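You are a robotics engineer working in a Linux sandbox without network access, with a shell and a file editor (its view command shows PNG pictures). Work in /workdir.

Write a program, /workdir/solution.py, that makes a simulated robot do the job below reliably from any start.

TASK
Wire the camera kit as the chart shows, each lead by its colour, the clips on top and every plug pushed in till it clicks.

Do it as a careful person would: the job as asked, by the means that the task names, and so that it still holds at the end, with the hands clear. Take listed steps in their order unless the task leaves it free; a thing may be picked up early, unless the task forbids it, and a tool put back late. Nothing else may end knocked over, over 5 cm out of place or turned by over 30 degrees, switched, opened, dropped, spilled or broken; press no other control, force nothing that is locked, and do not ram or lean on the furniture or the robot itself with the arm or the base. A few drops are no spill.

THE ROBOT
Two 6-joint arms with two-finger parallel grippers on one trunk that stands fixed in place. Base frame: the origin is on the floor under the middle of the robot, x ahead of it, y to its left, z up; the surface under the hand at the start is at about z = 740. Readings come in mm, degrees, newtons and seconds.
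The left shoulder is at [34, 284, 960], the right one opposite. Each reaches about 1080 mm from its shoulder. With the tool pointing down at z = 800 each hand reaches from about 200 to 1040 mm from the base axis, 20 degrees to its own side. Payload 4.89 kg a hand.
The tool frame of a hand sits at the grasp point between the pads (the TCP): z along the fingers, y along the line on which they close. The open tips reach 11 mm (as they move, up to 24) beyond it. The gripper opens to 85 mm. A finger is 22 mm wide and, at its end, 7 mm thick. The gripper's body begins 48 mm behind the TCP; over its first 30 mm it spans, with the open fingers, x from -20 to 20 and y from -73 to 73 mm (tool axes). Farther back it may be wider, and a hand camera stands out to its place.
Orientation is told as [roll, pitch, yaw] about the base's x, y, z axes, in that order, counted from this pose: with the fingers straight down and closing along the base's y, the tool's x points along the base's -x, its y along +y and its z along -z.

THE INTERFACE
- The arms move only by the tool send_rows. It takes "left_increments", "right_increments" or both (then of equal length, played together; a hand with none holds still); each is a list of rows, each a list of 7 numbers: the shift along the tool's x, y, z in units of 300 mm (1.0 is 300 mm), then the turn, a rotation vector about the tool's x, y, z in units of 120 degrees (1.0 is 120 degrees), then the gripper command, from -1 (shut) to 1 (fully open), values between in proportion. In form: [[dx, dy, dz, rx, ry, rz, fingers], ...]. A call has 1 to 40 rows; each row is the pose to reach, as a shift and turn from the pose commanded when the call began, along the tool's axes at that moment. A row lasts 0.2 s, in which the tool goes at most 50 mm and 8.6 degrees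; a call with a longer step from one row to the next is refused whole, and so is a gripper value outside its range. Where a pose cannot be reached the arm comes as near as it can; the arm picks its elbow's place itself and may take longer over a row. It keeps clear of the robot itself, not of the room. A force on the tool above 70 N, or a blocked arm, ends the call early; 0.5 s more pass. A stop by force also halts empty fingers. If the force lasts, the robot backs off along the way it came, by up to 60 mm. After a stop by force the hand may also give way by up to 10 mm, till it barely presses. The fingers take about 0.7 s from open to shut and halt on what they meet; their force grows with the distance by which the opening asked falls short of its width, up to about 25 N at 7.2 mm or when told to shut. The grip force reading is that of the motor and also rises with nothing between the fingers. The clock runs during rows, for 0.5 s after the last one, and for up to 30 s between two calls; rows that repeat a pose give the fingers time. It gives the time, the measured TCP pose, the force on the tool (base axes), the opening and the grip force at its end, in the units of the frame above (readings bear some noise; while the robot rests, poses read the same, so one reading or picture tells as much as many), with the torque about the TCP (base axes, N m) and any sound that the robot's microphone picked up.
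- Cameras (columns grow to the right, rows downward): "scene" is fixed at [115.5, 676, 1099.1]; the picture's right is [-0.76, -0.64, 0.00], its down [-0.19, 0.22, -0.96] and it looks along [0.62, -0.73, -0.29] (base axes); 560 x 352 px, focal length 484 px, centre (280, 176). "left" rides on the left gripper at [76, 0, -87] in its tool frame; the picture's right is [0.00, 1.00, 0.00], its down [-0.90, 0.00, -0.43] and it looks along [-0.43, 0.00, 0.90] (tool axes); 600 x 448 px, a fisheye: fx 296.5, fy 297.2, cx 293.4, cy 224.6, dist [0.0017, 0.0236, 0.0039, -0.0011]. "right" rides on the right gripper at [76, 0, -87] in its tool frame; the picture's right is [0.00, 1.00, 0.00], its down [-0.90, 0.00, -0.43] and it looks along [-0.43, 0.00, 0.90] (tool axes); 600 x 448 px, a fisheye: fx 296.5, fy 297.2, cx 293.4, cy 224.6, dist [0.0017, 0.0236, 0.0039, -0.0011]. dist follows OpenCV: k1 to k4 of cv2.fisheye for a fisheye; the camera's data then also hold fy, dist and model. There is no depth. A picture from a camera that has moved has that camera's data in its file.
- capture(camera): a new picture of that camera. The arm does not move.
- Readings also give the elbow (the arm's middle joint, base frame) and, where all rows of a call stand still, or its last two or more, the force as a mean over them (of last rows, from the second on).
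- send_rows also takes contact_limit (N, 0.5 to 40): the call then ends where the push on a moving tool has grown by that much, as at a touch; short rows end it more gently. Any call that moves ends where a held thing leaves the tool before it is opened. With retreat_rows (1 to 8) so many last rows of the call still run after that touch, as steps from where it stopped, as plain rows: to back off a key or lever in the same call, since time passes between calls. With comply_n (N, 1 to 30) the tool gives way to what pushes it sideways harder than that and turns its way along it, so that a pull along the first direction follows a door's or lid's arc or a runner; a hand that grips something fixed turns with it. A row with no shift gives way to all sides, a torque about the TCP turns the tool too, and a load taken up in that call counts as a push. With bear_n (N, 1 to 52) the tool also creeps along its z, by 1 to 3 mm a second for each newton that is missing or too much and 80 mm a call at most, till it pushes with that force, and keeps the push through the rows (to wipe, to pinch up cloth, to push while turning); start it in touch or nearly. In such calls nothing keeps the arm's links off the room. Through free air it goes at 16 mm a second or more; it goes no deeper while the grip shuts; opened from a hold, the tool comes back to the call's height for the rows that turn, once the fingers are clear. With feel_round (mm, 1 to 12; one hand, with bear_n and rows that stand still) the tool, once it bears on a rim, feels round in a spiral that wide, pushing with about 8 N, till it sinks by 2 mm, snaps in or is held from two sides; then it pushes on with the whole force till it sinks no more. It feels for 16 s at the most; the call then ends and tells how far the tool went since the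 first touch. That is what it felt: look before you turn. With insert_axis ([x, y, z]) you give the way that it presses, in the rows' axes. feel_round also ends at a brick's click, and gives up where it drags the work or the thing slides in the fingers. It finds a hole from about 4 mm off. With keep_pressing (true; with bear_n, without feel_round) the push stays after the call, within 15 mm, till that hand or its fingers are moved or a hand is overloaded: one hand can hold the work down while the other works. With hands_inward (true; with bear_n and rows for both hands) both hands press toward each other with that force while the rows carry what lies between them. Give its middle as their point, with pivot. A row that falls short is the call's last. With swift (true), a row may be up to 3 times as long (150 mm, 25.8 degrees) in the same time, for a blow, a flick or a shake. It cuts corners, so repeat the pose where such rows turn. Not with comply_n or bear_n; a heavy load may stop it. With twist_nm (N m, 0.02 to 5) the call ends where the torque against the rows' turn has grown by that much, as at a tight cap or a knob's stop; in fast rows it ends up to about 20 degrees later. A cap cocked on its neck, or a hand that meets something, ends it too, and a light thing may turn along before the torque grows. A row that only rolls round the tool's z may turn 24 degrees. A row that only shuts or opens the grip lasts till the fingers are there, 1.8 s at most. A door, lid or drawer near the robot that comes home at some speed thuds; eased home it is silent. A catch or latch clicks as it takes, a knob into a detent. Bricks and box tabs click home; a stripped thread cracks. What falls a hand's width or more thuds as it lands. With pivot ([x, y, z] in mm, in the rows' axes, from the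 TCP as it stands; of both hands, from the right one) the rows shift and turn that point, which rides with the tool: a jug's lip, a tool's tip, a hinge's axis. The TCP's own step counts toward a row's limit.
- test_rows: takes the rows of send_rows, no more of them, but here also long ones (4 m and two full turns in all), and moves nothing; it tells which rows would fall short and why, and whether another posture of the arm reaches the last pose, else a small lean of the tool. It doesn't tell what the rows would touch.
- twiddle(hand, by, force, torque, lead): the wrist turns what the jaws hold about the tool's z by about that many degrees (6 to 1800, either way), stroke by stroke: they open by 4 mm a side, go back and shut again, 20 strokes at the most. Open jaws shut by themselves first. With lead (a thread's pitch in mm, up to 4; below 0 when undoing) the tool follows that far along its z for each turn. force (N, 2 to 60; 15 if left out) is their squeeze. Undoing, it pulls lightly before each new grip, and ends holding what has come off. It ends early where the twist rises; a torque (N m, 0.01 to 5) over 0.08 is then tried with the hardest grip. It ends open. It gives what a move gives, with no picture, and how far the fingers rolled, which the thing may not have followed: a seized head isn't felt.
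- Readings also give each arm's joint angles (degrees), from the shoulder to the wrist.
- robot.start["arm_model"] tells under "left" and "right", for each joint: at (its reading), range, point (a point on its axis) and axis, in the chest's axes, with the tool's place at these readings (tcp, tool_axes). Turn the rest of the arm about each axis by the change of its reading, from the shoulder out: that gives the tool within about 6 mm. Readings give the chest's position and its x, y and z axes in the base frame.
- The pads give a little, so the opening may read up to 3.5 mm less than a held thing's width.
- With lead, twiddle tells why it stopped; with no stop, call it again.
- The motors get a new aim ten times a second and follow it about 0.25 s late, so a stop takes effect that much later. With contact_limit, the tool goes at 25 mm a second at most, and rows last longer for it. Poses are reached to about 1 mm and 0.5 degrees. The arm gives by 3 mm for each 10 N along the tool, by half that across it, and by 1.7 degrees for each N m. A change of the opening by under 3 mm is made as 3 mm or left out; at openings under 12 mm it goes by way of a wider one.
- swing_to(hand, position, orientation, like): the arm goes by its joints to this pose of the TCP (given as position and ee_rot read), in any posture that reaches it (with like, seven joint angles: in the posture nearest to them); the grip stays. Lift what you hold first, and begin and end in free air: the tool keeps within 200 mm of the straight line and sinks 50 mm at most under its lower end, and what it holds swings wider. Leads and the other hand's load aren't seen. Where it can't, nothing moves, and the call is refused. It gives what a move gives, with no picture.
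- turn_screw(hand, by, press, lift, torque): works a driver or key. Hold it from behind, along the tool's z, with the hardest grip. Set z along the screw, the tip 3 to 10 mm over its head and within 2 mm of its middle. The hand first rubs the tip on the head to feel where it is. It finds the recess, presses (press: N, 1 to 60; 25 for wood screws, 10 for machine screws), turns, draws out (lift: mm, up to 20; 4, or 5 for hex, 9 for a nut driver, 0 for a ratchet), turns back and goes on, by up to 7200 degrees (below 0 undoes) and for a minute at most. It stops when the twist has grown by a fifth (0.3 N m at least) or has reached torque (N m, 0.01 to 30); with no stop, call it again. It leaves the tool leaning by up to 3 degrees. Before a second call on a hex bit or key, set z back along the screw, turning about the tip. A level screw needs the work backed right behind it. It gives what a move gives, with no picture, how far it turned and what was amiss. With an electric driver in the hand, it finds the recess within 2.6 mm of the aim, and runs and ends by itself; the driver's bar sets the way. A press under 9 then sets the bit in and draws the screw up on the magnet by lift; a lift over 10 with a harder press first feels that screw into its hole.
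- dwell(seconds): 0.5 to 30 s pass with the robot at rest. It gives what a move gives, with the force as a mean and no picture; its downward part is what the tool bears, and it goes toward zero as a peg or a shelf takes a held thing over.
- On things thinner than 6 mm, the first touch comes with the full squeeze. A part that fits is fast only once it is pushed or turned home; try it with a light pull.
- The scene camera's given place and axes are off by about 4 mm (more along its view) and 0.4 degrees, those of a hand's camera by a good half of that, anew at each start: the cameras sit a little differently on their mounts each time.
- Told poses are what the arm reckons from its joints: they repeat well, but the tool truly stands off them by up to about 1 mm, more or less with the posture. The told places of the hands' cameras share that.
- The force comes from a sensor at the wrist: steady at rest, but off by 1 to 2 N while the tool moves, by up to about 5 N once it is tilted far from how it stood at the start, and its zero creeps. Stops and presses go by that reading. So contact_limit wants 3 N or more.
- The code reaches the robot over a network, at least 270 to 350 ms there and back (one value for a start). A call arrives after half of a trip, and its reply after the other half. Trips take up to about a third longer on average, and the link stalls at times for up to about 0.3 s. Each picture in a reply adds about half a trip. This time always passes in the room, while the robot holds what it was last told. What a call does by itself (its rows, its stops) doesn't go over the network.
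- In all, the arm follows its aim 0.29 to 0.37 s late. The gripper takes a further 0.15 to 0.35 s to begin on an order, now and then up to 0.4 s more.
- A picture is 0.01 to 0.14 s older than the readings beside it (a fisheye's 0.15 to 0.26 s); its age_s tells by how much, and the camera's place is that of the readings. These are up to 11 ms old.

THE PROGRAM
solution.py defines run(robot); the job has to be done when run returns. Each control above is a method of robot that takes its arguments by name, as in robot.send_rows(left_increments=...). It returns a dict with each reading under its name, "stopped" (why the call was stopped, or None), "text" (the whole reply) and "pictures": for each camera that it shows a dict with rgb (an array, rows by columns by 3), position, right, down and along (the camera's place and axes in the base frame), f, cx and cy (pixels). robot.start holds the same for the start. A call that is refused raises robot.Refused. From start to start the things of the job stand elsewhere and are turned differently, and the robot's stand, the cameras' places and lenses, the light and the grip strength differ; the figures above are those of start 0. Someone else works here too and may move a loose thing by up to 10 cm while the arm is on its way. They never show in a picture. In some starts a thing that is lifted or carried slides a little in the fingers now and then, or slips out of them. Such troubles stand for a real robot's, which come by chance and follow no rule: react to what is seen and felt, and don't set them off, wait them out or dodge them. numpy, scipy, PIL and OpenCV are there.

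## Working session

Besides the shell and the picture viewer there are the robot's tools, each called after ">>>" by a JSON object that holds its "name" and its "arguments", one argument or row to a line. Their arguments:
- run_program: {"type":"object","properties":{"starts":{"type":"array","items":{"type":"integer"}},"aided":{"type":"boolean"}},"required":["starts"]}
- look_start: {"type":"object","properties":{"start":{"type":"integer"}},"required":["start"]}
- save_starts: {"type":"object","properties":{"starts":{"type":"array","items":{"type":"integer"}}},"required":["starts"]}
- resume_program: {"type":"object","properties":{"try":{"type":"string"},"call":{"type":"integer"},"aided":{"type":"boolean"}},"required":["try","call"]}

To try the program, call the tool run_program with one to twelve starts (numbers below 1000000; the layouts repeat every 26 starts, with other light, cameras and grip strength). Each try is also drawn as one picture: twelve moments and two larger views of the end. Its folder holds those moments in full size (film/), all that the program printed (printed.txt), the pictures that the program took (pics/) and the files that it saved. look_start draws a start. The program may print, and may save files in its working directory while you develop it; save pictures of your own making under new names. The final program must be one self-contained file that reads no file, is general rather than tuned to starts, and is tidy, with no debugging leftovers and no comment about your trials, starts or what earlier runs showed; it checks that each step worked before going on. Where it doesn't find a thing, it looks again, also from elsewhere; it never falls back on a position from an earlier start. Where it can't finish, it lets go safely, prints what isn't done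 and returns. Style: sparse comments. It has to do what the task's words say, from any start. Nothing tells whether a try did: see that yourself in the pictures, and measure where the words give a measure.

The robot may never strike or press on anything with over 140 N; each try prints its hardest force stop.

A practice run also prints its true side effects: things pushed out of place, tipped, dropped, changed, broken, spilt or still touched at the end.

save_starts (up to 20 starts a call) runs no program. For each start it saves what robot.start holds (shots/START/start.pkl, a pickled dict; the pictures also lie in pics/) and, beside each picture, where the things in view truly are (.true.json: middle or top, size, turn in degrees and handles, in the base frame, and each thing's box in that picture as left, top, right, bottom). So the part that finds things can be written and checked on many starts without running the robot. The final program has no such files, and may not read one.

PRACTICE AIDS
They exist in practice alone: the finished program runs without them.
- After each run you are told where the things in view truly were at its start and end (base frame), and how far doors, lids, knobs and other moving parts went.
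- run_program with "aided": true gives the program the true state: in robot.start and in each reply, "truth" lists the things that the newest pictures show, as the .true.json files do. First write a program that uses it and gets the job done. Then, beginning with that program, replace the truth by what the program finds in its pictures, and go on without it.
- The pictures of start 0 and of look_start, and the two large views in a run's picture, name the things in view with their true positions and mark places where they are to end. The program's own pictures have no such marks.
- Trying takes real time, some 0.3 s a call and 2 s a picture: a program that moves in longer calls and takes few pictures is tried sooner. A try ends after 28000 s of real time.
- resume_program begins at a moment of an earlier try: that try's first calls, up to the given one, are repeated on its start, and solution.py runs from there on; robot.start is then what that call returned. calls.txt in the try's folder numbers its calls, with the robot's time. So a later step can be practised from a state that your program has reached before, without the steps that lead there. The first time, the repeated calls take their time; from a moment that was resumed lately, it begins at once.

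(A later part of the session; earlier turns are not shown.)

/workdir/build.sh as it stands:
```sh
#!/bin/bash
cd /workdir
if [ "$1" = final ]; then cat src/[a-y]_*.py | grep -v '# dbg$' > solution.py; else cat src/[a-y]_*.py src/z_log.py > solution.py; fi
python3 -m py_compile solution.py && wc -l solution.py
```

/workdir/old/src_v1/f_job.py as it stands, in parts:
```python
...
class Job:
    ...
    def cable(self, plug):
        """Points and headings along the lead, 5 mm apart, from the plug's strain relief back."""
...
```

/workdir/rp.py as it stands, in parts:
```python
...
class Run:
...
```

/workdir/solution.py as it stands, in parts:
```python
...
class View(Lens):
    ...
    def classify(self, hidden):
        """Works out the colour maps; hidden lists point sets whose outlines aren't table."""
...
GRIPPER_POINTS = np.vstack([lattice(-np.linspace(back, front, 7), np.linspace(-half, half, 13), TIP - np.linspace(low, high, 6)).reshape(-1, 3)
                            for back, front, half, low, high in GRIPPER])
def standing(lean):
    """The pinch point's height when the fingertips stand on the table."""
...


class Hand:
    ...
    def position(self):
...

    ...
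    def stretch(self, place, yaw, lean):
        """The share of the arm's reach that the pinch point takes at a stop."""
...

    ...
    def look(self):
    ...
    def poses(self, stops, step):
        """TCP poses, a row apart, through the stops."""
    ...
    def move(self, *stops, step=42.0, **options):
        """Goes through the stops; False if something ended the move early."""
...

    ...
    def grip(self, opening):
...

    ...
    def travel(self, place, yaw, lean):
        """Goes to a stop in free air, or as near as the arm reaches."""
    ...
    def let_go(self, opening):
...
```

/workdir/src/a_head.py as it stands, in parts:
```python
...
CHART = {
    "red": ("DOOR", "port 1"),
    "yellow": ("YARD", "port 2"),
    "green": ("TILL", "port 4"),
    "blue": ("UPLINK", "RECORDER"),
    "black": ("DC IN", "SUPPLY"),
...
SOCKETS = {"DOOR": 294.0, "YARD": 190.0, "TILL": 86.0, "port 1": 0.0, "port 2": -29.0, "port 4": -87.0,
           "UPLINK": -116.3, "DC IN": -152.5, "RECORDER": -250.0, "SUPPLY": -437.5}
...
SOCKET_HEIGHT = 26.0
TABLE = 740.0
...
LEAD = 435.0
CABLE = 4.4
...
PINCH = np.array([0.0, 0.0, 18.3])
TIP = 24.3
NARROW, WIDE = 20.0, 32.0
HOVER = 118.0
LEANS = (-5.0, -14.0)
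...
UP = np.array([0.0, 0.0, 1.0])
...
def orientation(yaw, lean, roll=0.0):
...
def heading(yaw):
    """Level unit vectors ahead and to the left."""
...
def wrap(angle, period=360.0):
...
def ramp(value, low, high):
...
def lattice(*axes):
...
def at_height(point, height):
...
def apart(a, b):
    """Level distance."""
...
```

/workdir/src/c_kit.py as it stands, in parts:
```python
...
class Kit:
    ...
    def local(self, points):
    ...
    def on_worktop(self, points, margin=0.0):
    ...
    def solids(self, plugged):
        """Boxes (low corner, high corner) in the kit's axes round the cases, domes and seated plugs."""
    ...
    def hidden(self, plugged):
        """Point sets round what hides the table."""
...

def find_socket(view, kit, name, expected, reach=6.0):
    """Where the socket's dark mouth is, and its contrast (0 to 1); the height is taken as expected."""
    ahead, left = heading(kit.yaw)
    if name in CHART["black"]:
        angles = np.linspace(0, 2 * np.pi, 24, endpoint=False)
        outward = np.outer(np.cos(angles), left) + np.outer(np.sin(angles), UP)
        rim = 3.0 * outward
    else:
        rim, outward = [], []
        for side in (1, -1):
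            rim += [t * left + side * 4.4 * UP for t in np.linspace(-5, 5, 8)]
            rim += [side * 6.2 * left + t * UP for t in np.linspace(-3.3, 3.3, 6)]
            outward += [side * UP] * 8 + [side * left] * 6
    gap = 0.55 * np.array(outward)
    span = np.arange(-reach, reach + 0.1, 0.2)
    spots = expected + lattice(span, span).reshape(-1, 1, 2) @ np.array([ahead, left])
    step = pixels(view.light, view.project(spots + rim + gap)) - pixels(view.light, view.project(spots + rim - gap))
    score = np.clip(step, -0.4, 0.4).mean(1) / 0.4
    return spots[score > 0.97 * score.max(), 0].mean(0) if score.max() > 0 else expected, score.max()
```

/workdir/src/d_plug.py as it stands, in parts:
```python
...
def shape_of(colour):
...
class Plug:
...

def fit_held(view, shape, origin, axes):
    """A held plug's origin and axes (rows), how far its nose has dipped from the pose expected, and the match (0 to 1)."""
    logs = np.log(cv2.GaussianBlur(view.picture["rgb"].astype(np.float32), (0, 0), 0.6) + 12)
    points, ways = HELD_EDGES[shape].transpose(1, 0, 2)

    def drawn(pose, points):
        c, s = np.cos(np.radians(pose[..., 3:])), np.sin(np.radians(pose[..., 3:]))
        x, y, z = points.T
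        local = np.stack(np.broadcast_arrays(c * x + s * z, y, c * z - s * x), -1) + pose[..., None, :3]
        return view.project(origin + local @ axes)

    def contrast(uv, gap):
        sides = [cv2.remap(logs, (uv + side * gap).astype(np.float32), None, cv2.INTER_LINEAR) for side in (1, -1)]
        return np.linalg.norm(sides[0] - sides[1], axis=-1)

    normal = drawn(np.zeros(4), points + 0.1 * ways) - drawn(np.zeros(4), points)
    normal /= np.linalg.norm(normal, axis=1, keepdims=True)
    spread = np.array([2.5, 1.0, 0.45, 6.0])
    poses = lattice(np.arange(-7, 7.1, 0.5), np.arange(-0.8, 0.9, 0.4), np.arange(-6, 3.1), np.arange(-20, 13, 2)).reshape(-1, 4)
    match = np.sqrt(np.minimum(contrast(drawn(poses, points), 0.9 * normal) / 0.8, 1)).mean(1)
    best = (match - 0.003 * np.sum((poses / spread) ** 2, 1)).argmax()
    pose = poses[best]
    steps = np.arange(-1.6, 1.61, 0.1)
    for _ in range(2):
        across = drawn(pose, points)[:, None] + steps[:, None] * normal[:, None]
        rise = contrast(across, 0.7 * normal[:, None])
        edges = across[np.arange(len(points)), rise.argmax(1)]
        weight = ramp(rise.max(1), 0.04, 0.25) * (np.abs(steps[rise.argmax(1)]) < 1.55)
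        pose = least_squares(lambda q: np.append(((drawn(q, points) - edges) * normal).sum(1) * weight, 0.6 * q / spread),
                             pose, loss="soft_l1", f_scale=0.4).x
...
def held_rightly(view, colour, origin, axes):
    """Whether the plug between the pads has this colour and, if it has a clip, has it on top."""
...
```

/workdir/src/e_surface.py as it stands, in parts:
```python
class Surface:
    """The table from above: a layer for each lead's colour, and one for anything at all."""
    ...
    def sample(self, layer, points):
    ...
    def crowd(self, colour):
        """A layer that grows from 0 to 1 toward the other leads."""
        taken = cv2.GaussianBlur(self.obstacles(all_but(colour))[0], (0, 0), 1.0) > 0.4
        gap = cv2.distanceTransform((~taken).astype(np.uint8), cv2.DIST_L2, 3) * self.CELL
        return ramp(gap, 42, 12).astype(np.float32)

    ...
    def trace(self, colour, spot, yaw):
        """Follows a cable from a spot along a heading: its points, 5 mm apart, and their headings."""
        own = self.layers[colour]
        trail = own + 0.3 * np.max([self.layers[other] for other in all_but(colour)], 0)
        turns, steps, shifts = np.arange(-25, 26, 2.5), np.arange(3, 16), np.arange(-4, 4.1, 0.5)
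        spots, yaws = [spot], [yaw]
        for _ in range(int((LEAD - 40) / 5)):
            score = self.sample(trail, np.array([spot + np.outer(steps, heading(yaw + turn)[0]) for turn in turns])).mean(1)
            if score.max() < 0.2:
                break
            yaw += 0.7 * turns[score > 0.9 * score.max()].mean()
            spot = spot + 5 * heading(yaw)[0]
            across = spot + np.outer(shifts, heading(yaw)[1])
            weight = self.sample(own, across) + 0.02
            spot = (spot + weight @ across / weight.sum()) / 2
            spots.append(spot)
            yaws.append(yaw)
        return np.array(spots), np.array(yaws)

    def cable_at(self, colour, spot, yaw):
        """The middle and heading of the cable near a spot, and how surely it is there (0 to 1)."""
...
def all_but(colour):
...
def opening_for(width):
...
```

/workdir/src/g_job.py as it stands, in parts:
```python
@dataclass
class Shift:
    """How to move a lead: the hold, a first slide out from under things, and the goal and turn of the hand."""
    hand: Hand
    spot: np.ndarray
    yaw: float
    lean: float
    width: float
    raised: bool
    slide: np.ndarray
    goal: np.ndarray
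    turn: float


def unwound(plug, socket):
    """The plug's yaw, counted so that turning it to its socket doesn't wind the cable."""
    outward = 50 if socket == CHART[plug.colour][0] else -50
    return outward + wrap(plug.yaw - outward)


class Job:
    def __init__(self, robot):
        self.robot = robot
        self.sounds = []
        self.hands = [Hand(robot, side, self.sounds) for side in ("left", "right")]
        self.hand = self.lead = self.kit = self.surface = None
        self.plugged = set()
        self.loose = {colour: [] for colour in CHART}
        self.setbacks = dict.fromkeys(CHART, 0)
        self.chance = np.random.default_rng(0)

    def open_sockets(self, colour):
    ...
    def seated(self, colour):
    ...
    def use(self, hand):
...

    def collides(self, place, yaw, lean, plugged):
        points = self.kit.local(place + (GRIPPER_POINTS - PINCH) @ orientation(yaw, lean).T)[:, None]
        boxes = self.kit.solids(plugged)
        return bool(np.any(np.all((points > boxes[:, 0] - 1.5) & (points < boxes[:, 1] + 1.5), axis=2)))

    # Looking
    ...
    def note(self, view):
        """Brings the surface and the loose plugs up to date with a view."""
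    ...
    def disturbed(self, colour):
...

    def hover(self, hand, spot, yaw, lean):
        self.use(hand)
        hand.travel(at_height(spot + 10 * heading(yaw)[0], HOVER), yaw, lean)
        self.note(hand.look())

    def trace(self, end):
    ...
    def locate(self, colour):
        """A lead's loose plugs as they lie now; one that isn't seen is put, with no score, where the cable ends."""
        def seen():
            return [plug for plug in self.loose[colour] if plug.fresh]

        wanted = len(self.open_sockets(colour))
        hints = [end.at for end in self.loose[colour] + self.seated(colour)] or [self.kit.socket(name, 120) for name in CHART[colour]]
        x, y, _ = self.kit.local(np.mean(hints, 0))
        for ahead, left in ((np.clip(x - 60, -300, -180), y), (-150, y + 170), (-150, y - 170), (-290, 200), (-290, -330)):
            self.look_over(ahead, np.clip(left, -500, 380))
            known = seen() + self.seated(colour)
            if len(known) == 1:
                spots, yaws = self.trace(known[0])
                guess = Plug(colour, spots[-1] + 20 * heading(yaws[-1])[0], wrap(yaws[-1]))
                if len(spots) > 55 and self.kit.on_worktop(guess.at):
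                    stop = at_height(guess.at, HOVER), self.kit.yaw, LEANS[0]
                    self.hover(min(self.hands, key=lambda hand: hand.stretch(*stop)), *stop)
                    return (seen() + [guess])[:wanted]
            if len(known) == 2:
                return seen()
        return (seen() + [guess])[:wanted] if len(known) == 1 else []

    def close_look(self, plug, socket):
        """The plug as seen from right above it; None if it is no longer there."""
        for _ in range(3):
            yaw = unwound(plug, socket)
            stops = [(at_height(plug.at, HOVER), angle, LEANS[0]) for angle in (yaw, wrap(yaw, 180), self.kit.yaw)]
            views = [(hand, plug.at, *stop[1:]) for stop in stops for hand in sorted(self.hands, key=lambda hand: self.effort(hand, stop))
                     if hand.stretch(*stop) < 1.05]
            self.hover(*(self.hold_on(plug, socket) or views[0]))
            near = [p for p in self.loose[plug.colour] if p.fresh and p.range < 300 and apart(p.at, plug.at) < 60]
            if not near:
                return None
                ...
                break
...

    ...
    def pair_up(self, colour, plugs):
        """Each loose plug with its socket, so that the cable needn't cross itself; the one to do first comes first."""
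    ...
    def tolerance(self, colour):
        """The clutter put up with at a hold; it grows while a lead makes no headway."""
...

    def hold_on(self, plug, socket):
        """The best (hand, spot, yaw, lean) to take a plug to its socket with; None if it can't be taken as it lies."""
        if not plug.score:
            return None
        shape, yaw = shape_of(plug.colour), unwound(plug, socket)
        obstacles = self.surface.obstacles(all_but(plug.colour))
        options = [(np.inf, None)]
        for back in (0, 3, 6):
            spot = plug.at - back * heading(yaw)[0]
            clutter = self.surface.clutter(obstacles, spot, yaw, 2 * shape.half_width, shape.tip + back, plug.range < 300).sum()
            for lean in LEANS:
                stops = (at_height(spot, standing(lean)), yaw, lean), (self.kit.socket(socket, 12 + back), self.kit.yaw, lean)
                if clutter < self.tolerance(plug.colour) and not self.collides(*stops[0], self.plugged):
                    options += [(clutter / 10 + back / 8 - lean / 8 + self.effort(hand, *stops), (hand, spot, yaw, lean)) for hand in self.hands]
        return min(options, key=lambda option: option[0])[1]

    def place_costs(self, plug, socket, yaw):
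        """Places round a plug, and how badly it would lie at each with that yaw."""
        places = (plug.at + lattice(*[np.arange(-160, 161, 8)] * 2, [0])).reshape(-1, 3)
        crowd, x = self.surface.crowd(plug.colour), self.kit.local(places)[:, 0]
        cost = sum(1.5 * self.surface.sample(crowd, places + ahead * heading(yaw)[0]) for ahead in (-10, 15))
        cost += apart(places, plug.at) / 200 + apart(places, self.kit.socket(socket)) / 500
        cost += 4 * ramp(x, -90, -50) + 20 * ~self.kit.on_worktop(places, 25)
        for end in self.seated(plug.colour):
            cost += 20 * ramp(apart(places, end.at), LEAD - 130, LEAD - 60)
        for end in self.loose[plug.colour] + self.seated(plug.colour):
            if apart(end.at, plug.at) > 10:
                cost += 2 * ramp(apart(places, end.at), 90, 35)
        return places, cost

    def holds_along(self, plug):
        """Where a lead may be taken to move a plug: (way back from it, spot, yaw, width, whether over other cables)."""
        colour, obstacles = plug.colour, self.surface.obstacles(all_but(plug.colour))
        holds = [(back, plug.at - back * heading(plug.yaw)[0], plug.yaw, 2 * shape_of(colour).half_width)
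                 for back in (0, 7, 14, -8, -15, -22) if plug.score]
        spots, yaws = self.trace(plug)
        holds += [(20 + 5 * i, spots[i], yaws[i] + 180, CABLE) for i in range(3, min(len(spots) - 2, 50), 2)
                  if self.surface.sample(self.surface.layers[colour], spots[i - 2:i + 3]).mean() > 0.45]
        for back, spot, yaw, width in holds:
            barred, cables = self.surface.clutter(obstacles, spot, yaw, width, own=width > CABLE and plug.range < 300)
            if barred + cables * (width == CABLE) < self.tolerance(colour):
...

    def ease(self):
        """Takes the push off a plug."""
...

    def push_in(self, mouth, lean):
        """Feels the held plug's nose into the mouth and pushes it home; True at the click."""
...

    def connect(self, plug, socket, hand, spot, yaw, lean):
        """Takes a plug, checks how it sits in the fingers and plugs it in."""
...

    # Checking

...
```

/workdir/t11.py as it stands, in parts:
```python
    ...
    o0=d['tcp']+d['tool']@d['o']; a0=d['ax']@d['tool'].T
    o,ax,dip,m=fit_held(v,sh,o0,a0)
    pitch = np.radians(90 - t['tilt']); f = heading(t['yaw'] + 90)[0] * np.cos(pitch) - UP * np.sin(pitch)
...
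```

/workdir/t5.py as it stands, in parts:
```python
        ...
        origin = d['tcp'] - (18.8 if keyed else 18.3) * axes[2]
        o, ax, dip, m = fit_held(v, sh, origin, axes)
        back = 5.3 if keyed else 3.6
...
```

View /workdir/v/s.png

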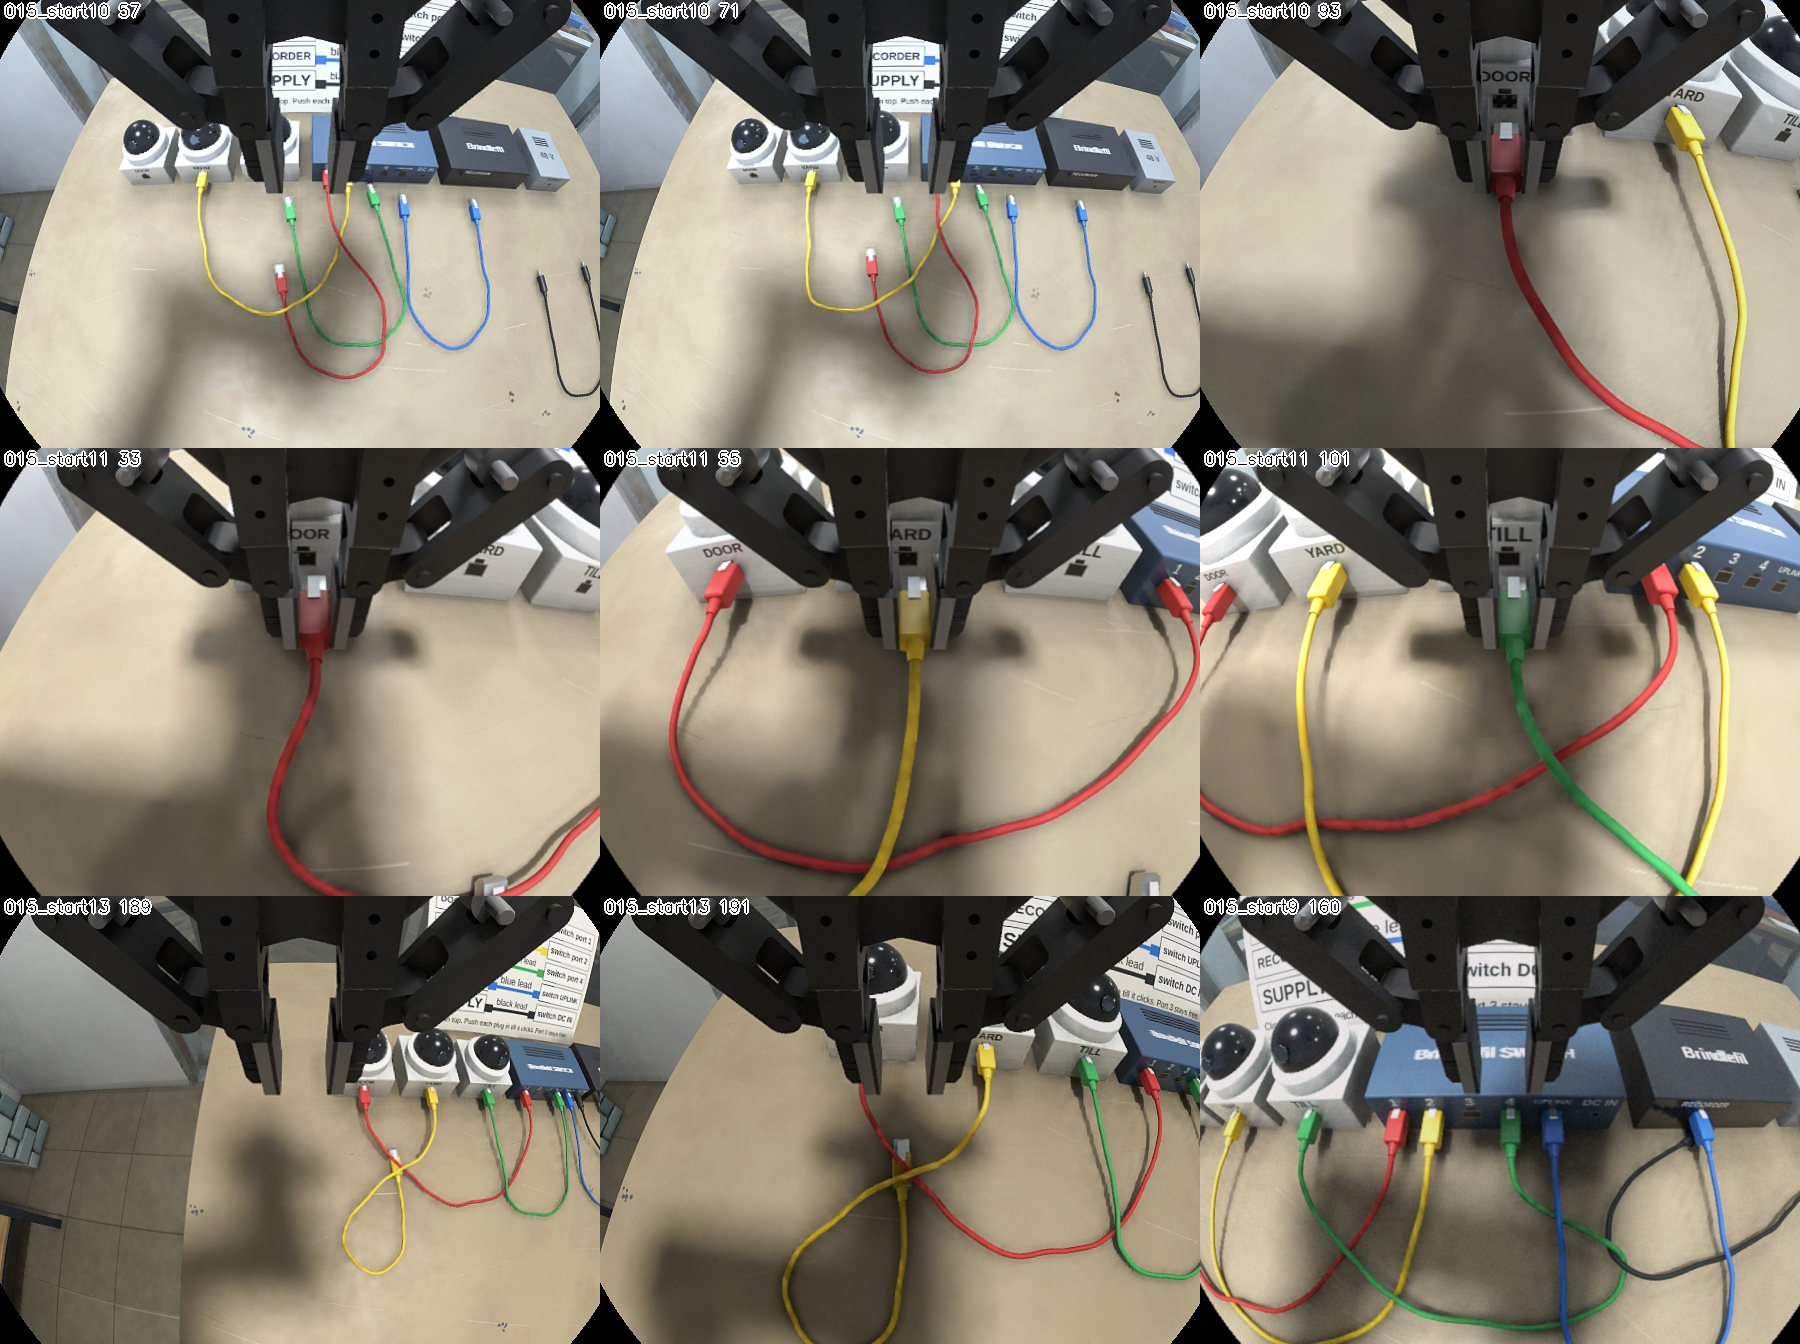

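```bash
cd /workdir && python3 - <<'EOF'
p='src/g_job.py'; s=open(p).read()
a=s.index('@dataclass\nclass Shift'); b=s.index('def unwound')
s=s[:a]+'''@dataclass
class Hold:
    """A way to take a plug or a cable; raised keeps the fingertips above cables that lie beside it."""
    hand: Hand
    spot: np.ndarray
    yaw: float
    lean: float
    width: float = 0.0
    raised: bool = False

    def stop(self):
        return at_height(self.spot, standing(self.lean)), self.yaw, self.lean


'''+s[b:]

s=s.replace('''    def collides(self, place, yaw, lean, plugged):
        points = self.kit.local(place + (GRIPPER_POINTS - PINCH) @ orientation(yaw, lean).T)[:, None]
        boxes = self.kit.solids(plugged)
''','''    def collides(self, place, yaw, lean, plugged):
        points = self.kit.local(place + (GRIPPER_POINTS - PINCH) @ orientation(yaw, lean).T)[:, None]
        stiff_ends = [([-58, SOCKETS[name] - 2, 15], [-42, SOCKETS[name] + 2, SOCKET_HEIGHT + 2]) for name in plugged]
        boxes = np.array([*self.kit.solids(plugged), *stiff_ends])
''')

s=s.replace('''    def hover(self, hand, spot, yaw, lean):
        self.use(hand)
        hand.travel(at_height(spot + 10 * heading(yaw)[0], HOVER), yaw, lean)
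        self.note(hand.look())
''','''    def hover(self, hold):
        """A close view from above a hold."""
        self.use(hold.hand)
        self.hand.travel(at_height(hold.spot + 10 * heading(hold.yaw)[0], HOVER), hold.yaw, hold.lean)
        self.note(self.hand.look())

    def viewpoint(self, spot, yaw):
        """A hold to look at a spot from, along a heading if a hand reaches that."""
        holds = [Hold(hand, spot, angle, LEANS[0]) for angle in (yaw, wrap(yaw, 180), self.kit.yaw) for hand in self.hands]
        return min(holds, key=lambda hold: min(self.effort(hold.hand, hold.stop()), 9 + hold.hand.stretch(*hold.stop())) + 0.5 * (hold.yaw != yaw))
''')
s=s.replace('''                    stop = at_height(guess.at, HOVER), self.kit.yaw, LEANS[0]
                    self.hover(min(self.hands, key=lambda hand: hand.stretch(*stop)), *stop)
''','''                    self.hover(self.viewpoint(guess.at, self.kit.yaw))
''')
a=s.index("            yaw = unwound(plug, socket)\n            stops = [(at_height(plug.at, HOVER)"); b=s.index("            near = [p for p in self.loose[plug.colour] if p.fresh")
s=s[:a]+"            self.hover(self.hold_on(plug, socket) or self.viewpoint(plug.at, unwound(plug, socket)))\n"+s[b:]

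a=s.index('    def hold_on(self'); b=s.index('    def ease(self')
s=s[:a]+'''    def hold_on(self, plug, socket):
        """The best hold to take a plug to its socket with; None if it can't be taken as it lies."""
        if not plug.score:
            return None
        shape, yaw = shape_of(plug.colour), unwound(plug, socket)
        obstacles = self.surface.obstacles(all_but(plug.colour))
        options = [(np.inf, None)]
        for back in (0, 3, 6):
            spot, width = plug.at - back * heading(yaw)[0], 2 * shape.half_width
            barred, cables = self.surface.clutter(obstacles, spot, yaw, width, shape.tip + back, plug.range < 300)
            for hand, lean in product(self.hands, LEANS):
                hold = Hold(hand, spot, yaw, lean, width, cables > 10)
                if barred < self.tolerance(plug.colour) and not self.collides(*hold.stop(), self.plugged):
                    effort = self.effort(hand, hold.stop(), (self.kit.socket(socket, 12 + back), self.kit.yaw, lean))
                    options.append((barred / 10 + min(cables, 20) / 15 + back / 8 - lean / 8 + effort, hold))
        return min(options, key=lambda option: option[0])[1]

    def place_costs(self, plug, socket, yaw):
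        """Places round a plug, and how badly it would lie at each with that yaw."""
        front = self.kit.socket(socket, 62)
        places = at_height(front, plug.at[2] - TABLE) + lattice(*[np.arange(-480, 481, 8)] * 2, [0]).reshape(-1, 3)
        places = places[(apart(places, plug.at) < 240) & self.kit.on_worktop(places, 25) & (self.kit.local(places)[:, 0] < -58)]
        crowd = self.surface.crowd(plug.colour)
        cost = sum(1.5 * self.surface.sample(crowd, places + ahead * heading(yaw)[0]) for ahead in (-10, 15))
        cost += apart(places, front) / 150 + 2 * ramp(apart(places, plug.at), 30, 15)
        for end in self.loose[plug.colour] + self.seated(plug.colour):
            if apart(end.at, plug.at) > 25:
                cost += 2 * ramp(apart(places, end.at), 90, 35)
        return places, cost

    def spots_along(self, plug):
        """Where a lead may be taken to move a plug: (way back from it, spot, yaw toward it, width, raised)."""
        colour, obstacles = plug.colour, self.surface.obstacles(all_but(plug.colour))
        found = [(back, plug.at - back * heading(plug.yaw)[0], plug.yaw, 2 * shape_of(colour).half_width)
                 for back in (0, 7, 14, -8, -15, -22) if plug.score]
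        for end in [plug] + [end for end in self.loose[colour] + self.seated(colour) if apart(end.at, plug.at) > 25]:
            spots, yaws = self.trace(end)
            for i in range(3, len(spots) - 2, 2):
                back, yaw = (20 + 5 * i, yaws[i] + 180) if end is plug else (LEAD - 20 - 5 * i, yaws[i])
                on_cable = self.surface.sample(self.surface.layers[colour], spots[i - 2:i + 3]).mean() > 0.45
                if on_cable and (0 if end is plug else 80) < back < 260:
                    found.append((back, spots[i], yaw, CABLE))
        for back, spot, yaw, width in found:
            barred, cables = self.surface.clutter(obstacles, spot, yaw, width, own=width > CABLE and plug.range < 300)
            if barred + cables * (width == CABLE) < self.tolerance(colour):
                yield back, spot, yaw, width, width > CABLE and cables > 10

    def plan_shift(self, plug, socket):
        """The best way to bring a plug to a free place: a hold, a slide out from under things, and the hand's goal and turn."""
        upright = np.clip(self.kit.yaw - unwound(plug, socket), -100, 100)
        costs = {turn: self.place_costs(plug, socket, plug.yaw + turn) for turn in (upright, upright / 2, 0.0)}
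        options = []
        for (back, spot, way, width, raised), turn in product(self.spots_along(plug), costs):
            places, cost = costs[turn]
            moves, lengths = places - plug.at, apart(places, plug.at)
            goals = places + Rotation.from_euler("z", turn, degrees=True).apply(spot - plug.at)
            if back <= 55:
                # The plug follows the hand, but a cable that is pushed back springs out again.
                cost = cost + lengths / (250 if width > CABLE else 120) + 1.2 * ramp(-moves @ heading(plug.yaw)[0], 0, 120)
                cost += abs(upright - turn) / 60
            elif turn == 0:
                cost = cost + 1 + lengths / 120 + 20 * (moves @ (spot - plug.at) < 0.8 * lengths * apart(spot, plug.at))
            else:
                continue
            cost += abs(back) / 80 + 0.4 * raised + sum(1.5 * (apart(spot, missed) < 12) for missed in self.misses)
            cost += sum(20 * (apart(goals, end.at) > LEAD - back - 80) for end in self.seated(plug.colour))
            cost += self.chance.uniform(0, 0.2 * self.setbacks[plug.colour])
            options += [(cost[i], back, spot, way, width, raised, goals[i], turn) for i in np.argsort(cost)[:40:8] if cost[i] < 20]
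        for _, back, spot, way, width, raised, goal, turn in sorted(options, key=lambda option: option[0]):
            for yaw, lean in product(sorted((wrap(way), wrap(way + 180)), key=lambda yaw: abs(yaw + turn / 2)), (0, LEANS[1])):
                stops = (at_height(spot, standing(lean)), yaw, lean), (at_height(goal, standing(lean)), yaw + turn, lean)
                hand = min(self.hands, key=lambda hand: self.effort(hand, *stops))
                if self.effort(hand, *stops) < np.inf and not any(self.collides(*stop, self.plugged) for stop in stops):
                    print("  pull plan", plug.colour, self.kit.local(spot)[:2].round(), round(yaw), (goal - spot)[:2].round(), "back", back, "turn", round(turn), "raised", raised, "cost", round(_, 2), len(options))  # dbg
                    return Hold(hand, spot, yaw, lean, width, raised), -np.clip(2 * back, 0, 45) * heading(way)[0], goal, turn
        return None

    # Handling

    def take(self, hold):
        """Sets the fingertips down at a hold and shuts them; whether they then hold a thing of the right width."""
        hand, (low, yaw, lean) = self.hand, hold.stop()
        hand.opening = opening_for(hold.width)
        hand.move((at_height(low, HOVER - 25), yaw, lean), (low + 20 * UP, yaw, lean), step=28)
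        touched = not hand.move((low + (CABLE + 0.6 if hold.raised else -5) * UP, yaw, lean), step=4, contact_limit=5)
        height = hand.position[2] - low[2]
        if height < 0.55 * hold.width:
            if touched:
                hand.move((low + (height + 0.8 * (height < 5)) * UP, yaw, lean))
            hand.grip(0.0)
            print("  take", round(height, 1), hand.width)  # dbg
            if hold.width - 2.5 < hand.width < hold.width + 1.3:
                self.misses.clear()
                return True
        print("  no hold", round(height, 1), hand.width)  # dbg
        self.misses.append(hold.spot)
        hand.let_go(NARROW)
        return False

    def set_down(self):
        """Lowers what is held to the table, and lets go."""
        hand = self.hand
        hand.point = PINCH
        place, yaw, lean = hand.aim
        if hand.width > 2:
            hand.move((at_height(place, standing(lean) + 0.5), yaw, lean), step=4, contact_limit=4)
        hand.let_go(NARROW + 4)

    def carry(self, goal, yaw, lean):
        """Takes what is held over the other leads to a goal, lower if its cable is held down; False if it snags or is lost."""
        hand, width, origin = self.hand, self.hand.width, self.hand.aim[0]
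        for rise in sorted({np.clip(0.6 * apart(origin, goal) - 48, 0, 90), 0}, reverse=True):
            place, first_yaw, _ = hand.aim
            start, end = self.kit.local(place), self.kit.local(goal)
            leave, arrive = (np.array([min(point[0], -45), point[1], 48]) for point in (start, end))
            arch = [(leave + share * (arrive - leave) + rise * UP, first_yaw + share * (yaw - first_yaw)) for share in (0.1, 0.85)]
            path = [([start[0], start[1], 48], first_yaw), (leave, first_yaw), *arch, (arrive, yaw), (end, yaw)]
            stops = [(self.kit.place(point), angle, lean) for point, angle in path]
            if rise and max(hand.stretch(*stop) for stop in stops[2:4]) > 0.99:
                continue
            arrived = hand.move(*stops, step=25, contact_limit=6)
            if hand.width < width - 2.5:
                return False
            if arrived:
                return True
            print("  snag", round(rise), hand.force, self.kit.local(hand.position).round())  # dbg
        slack = (origin - hand.aim[0]) * [1, 1, 0]
        hand.shift(slack * min(1, 30 / max(np.linalg.norm(slack), 1)), step=10)
        return False

    def shift(self, plug, socket):
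        """Brings a plug to lie where it can be taken, by a hold on it or on its cable."""
        plan = self.plan_shift(plug, socket)
        if not plan:
            print("  no pull")  # dbg
            return
        hold, slide, goal, turn = plan
        if hold.width == CABLE or hold.hand is not self.hand:
            self.hover(hold)
        if hold.width == CABLE:
            hold.spot, hold.yaw, sure = self.surface.cable_at(plug.colour, hold.spot, hold.yaw)
            clutter = self.surface.clutter(self.surface.obstacles(all_but(plug.colour)), hold.spot, hold.yaw, CABLE).sum()
            print("  cable", self.kit.local(hold.spot)[:2].round(), round(hold.yaw), round(sure, 2), round(clutter))  # dbg
            if sure < 0.5 or clutter > 1.5 * self.tolerance(plug.colour):
                self.misses.append(hold.spot)
                return
        if not self.take(hold):
            return
        self.disturbed(plug.colour)
        start, yaw, lean = self.hand.aim
        if self.hand.move((start + 5 * UP, yaw, lean), (start + slide + 10 * UP, yaw, lean), step=10, contact_limit=6):
            self.carry(at_height(goal, 25), yaw + turn, lean)
        plug.at = plug.at + (self.hand.aim[0] - start) * [1, 1, 0]
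        self.set_down()

'''+s[b:]

a=s.index('    def connect(self'); b=s.index('    # Checking')
s=s[:a]+'''    def line_up(self, colour, socket, origin, axes, give):
        """Finds the held plug and the socket in a picture: the mouth and the lean that levels the plug, or None if they don't fit.

        origin and axes tell how the plug is expected to sit in the tool frame, give how far its height may be off.
        """
        hand, kit, shape = self.hand, self.kit, shape_of(colour)
        ahead, left = heading(kit.yaw)
        mouth, lean = kit.socket(socket), hand.aim[2]
        for _ in range(3):
            view = hand.look()
            view.classify(kit.hidden(self.plugged))
            seen, seen_axes, dip, match = fit_held(view, shape, view.tcp + view.tool @ origin, axes @ view.tool.T, give)
            nose = seen + shape.tip * seen_axes[0]
            mouth, contrast = find_socket(view, kit, socket, mouth)
            print("  nose moved", (view.tool.T @ (nose - view.tcp) - hand.point).round(1), "dip", round(dip, 1), "match", round(match, 2), "socket", (mouth - kit.socket(socket)).round(1), round(contrast, 2), held_rightly(view, colour, seen, seen_axes), round(getattr(view, "clip", 0), 2))  # dbg
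            if match < 0.5 or contrast < 0.4 or not held_rightly(view, colour, seen, seen_axes):
                return None
            # A finger may hide the edge of a mouth that lies to one side.
            if abs((mouth - nose) @ left) < 1.2 + 2 * (contrast > 0.93):
                break
            hand.move((mouth - 20 * ahead, kit.yaw, lean))
        hand.point = view.tool.T @ (nose - view.tcp)
        level = lean - dip * ramp(abs(dip), 0.5, 2)
        home = mouth + (shape.tip - shape.front) * ahead + orientation(kit.yaw, level) @ (PINCH - hand.point), kit.yaw, level
        return (mouth, level) if -9 < dip < 16 and hand.stretch(*home) < 1.01 and not self.collides(*home, []) else None

    def connect(self, plug, socket, hold):
        """Takes a plug and plugs it in; one that doesn't go in is laid down in front of its socket."""
        colour, shape, hand = plug.colour, shape_of(plug.colour), hold.hand
        if hand is not self.hand:
            self.hover(hold)
        taken = self.take(hold)
        self.disturbed(colour)
        if not taken:
            return False
        self.loose[colour] = [other for other in self.loose[colour] if apart(other.at, plug.at) > 10]
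        tcp, tool = hand.measured
        origin, axes = tool.T @ (at_height(plug.at, shape.half_height) - tcp) * [1, 0, 1], orientation(0, hold.lean)
        hand.point = origin + shape.tip * axes[0]
        if self.carry(self.kit.socket(socket, 20), self.kit.yaw, hold.lean):
            aim = self.line_up(colour, socket, origin, axes, 1.5 if hold.raised else 0.45)
            if aim and self.push_in(*aim):
                self.plugged.add(socket)
                hand.let_go(NARROW)
                return True
            hand.move((self.kit.socket(socket, 28), self.kit.yaw, hold.lean), step=5, contact_limit=6)
        else:  # dbg
            print("  carry failed", hand.force, hand.width, hand.reply["stopped"])  # dbg
        self.set_down()
        self.loose[colour].append(Plug(colour, at_height(hand.aim[0], shape.half_height), hand.aim[1]))
        return False

    def step(self, colour):
        """Plugs in one end of a lead, or else brings a plug to lie better; whether a plug went in."""
        def trouble(pair):
            hold = self.hold_on(*pair)
            return hold.raised if hold else 2

        pairs = self.pair_up(colour, self.locate(colour))
        print(colour, self.setbacks[colour], [(s, self.kit.local(p.at)[:2].round().tolist(), round(p.yaw), round(float(p.score), 2), int(trouble((p, s)))) for p, s in pairs])  # dbg
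        if not pairs:
            return False
        glimpsed, socket = min(pairs, key=trouble)
        plug = self.close_look(glimpsed, socket) if glimpsed.score else glimpsed
        if plug is None:
            print("  gone")  # dbg
            if self.setbacks[colour] % 2:
                self.shift(Plug(colour, glimpsed.at, glimpsed.yaw), socket)
            return False
        hold = self.hold_on(plug, socket)
        print("  close", self.kit.local(plug.at)[:2].round(1), round(plug.yaw), round(plug.score, 2), self.surface.clutter(self.surface.obstacles(all_but(colour)), plug.at, plug.yaw, 14, 28, True).round(), hold and (hold.hand.side, round(apart(hold.spot, plug.at)), hold.raised, hold.lean))  # dbg
        if hold and self.setbacks[colour] % 4 != 3:
            return self.connect(plug, socket, hold)
        self.shift(plug, socket)
        return False

'''+s[b:]
s=s.replace("        self.chance = np.random.default_rng(0)\n","        self.misses = []\n        self.chance = np.random.default_rng(0)\n")
open(p,'w').write(s)

p='src/a_head.py'; s=open(p).read()
s=s.replace("NARROW, WIDE = 20.0, 32.0","NARROW = 20.0")
open(p,'w').write(s)

p='src/d_plug.py'; s=open(p).read()
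s=s.replace("def fit_held(view, shape, origin, axes):","def fit_held(view, shape, origin, axes, give):")
s=s.replace("    spread = np.array([2.5, 1.0, 0.45, 6.0])\n","")
s=s.replace("np.arange(-6, 3.1), np.arange(-20, 13, 2)).reshape(-1, 4)\n","np.arange(-4, 6.1), np.arange(-20, 19, 2)).reshape(-1, 4)\n    spreads = [2.5, 1.0, give, 6.0] + np.abs(poses[:, 3:]) * [0, 0, 0.13, 0]\n")
s=s.replace("np.sum((poses / spread) ** 2, 1)).argmax()\n    pose = poses[best]","np.sum((poses / spreads) ** 2, 1)).argmax()\n    pose, spread = poses[best], spreads[best]")
open(p,'w').write(s)

p='src/e_surface.py'; s=open(p).read()
s=s.replace('''        spots, yaws = [spot], [yaw]
''','''        spots, yaws, sure = [spot], [yaw], 1
''').replace('''            if score.max() < 0.2:
                break
''','''            if score.max() < 0.2 or len(spots) > sure + 12:
                break
''').replace('''            yaws.append(yaw)
        return np.array(spots), np.array(yaws)''','''            yaws.append(yaw)
            if weight.max() > 0.4:
                sure = len(spots)
        return np.array(spots[:sure]), np.array(yaws[:sure])''').replace("ramp(gap, 42, 12)","ramp(gap, 34, 12)")
open(p,'w').write(s)
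p='src/c_kit.py'; s=open(p).read()
s=s.replace("def find_socket(view, kit, name, expected, reach=6.0):","def find_socket(view, kit, name, expected):").replace("np.arange(-reach, reach + 0.1, 0.2)","np.arange(-7, 7.1, 0.2)")
open(p,'w').write(s)
EOF
sed -i 's/fit_held(v, sh, origin, axes)/fit_held(v, sh, origin, axes, .45)/' t5.py; sed -i 's/fit_held(v,sh,o0,a0)/fit_held(v,sh,o0,a0,.45)/' t11.py
./build.sh; grep -n "WIDE\|put_aside" solution.py; python3 t5.py; python3 t8.py 015_start8 015_start3 | grep -v '^015'
```

```text
1364 solution.py
010_start14 118 blue [-2.1  0.9  0.4] -18.8 -16.2 0.77 True 1.1255732
010_start3 27 red [ 0.9 -0.7 -0.3] 3.0 4.1 0.76 True 1.2052205
010_start3 29 red [ 0.9 -0.2 -1.3] 2.9 4.2 0.82 True 0.71232176
010_start6 139 blue [-0.4 -1.6 -0.8] -15.9 -12.0 0.76 True 1.316014
010_start9 106 green [ 0.1 -0.4 -0.5] -5.0 -4.1 0.84 True 0.8529644
True 210 bias [-0.12 -0.12 -0.31 -0.21] sd [0.6  0.57 0.72 0.84] match [0.68 0.7  0.81] clip [0.37 0.5  0.53 0.75] 0.25
009_start1 118 black [-0.4  1.  -1.9] 2.6 0.0 0.65 True 0.4946103
010_start3 199 black [-0.5  0.1 -1.2] 3.4 3.8 0.68 True 0.5259342
010_start3 201 black [-0.2 -0.7 -0.9] 2.1 3.8 0.71 True 0.670387
010_start9 167 black [ 0.4 -0.   0.1] -4.6 -4.8 0.85 True 0.66734123
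False 58 bias [-0.28 -0.08  0.11 -0.21] sd [0.53 0.63 0.72 0.96] match [0.63 0.68 0.78] clip [0.1  0.22 0.23 0.59] 0.24
order ('red', 'yellow', 'green', 'blue', 'black') {('red', 'green'): 0.5, ('red', 'yellow'): 0.6, ('yellow', 'green'): 0.5, ('green', 'yellow'): 0.5, ('blue', 'black'): 0.5}
 next red
   red [('port 1', True), ('DOOR', True)] [80, 80]
   yellow [('YARD', True), ('port 2', True)] [9, 24]
   green [('port 4', True), ('TILL', True)] [27, 24]
   blue [('UPLINK', True), ('RECORDER', True)] [80, 80]
   black [('SUPPLY', True), ('DC IN', True)] [26, 33]
 times 4.1 0.1 0.5 0.4
order ('red', 'green', 'blue', 'yellow', 'black') {('red', 'green'): 0.5, ('green', 'blue'): 1.1, ('green', 'black'): 0.5, ('blue', 'green'): 0.5, ('blue', 'black'): 0.5}
 next red
   red [('port 1', True), ('DOOR', True)] [27, 29]
   yellow [('YARD', True), ('port 2', True)] [14, 22]
   green [('port 4', True), ('TILL', True)] [80, 80]
   blue [('UPLINK', True), ('RECORDER', True)] [36, 36]
   black [('SUPPLY', True), ('DC IN', True)] [27, 15]
 times 3.8 0.1 0.5 0.4
```

```bash
cd /workdir && python3 - <<'EOF'
p='src/g_job.py'; s=open(p).read()
s=s.replace('''        front = self.kit.socket(socket, 62)
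        places = at_height(front, plug.at[2] - TABLE) + lattice(*[np.arange(-480, 481, 8)] * 2, [0]).reshape(-1, 3)
        places = places[(apart(places, plug.at) < 240) & self.kit.on_worktop(places, 25) & (self.kit.local(places)[:, 0] < -58)]
''','''        places = plug.at + lattice(*[np.arange(-240, 241, 6)] * 2, [0]).reshape(-1, 3)
        places = places[self.kit.on_worktop(places, 25) & (self.kit.local(places)[:, 0] < -58)]
''').replace("cost += apart(places, front) / 150","cost += apart(places, self.kit.socket(socket, 60)) / 150").replace("np.argsort(cost)[:40:8]","np.argsort(cost)[:60:12]")
open(p,'w').write(s)
EOF
./build.sh; cat > t13.py <<'EOF'
"""Offline: plan a shift for every loose plug after some captures."""
from rp import *
import sys, time
for a in sys.argv[1:]:
    n,_,cs=a.partition(':'); r=Run(n); r.Refused=Exception; job=Job(r); job.kit=r.kit; job.surface=Surface(job.kit)
    for c in ([int(x) for x in cs.split(',')] if cs else r.calls[:4]): job.note(r.view(c))
    for colour in CHART:
        for p,s in job.pair_up(colour, job.loose[colour]):
            t=time.time(); job.plan_shift(p,s); job.viewpoint(p.at,p.yaw); print('    ',s,job.kit.local(p.at).round(), round(time.time()-t,1))
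EOF
python3 t13.py 015_start3
```

```text
1363 solution.py
  pull plan red [-142.  -96.] 7 [78. 78.] back 0 turn -7 raised False cost 0.57 285
     port 1 [-142.  -96.    6.] 0.1
  pull plan red [-130.   45.] 7 [ 66. 240.] back 0 turn -7 raised False cost 1.06 320
     DOOR [-130.   45.    6.] 0.1
  pull plan yellow [-175.  332.] -5 [ 114. -138.] back 0 turn 5 raised False cost 0.74 320
     YARD [-175.  332.    6.] 0.1
  pull plan yellow [-189.  205.] -5 [ 126. -222.] back 0 turn 6 raised False cost 1.11 320
     port 2 [-189.  205.    6.] 0.2
  pull plan green [ -70. -145.] 24 [ 6. 48.] back 0 turn -24 raised False cost 0.26 120
     port 4 [ -70. -145.    6.] 0.1
  pull plan green [-125.  -30.] 22 [ 66. 114.] back 0 turn -21 raised False cost 0.55 225
     TILL [-125.  -30.    6.] 0.1
  pull plan blue [ -88. -181.] 7 [36. 83.] back -8 turn -7 raised False cost 0.59 180
     UPLINK [ -96. -182.    6.] 0.1
  pull plan blue [ -78. -313.] 8 [18. 48.] back 0 turn -8 raised False cost 0.31 240
     RECORDER [ -78. -313.    6.] 0.1
  pull plan black [-181. -354.] -19 [120. -84.] back 0 turn 19 raised False cost 0.6 245
     SUPPLY [-181. -354.    6.] 0.1
  pull plan black [-139. -235.] -13 [30.  6.] back 0 turn 13 raised False cost 0.73 240
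     DC IN [-139. -235.    6.] 0.1
```

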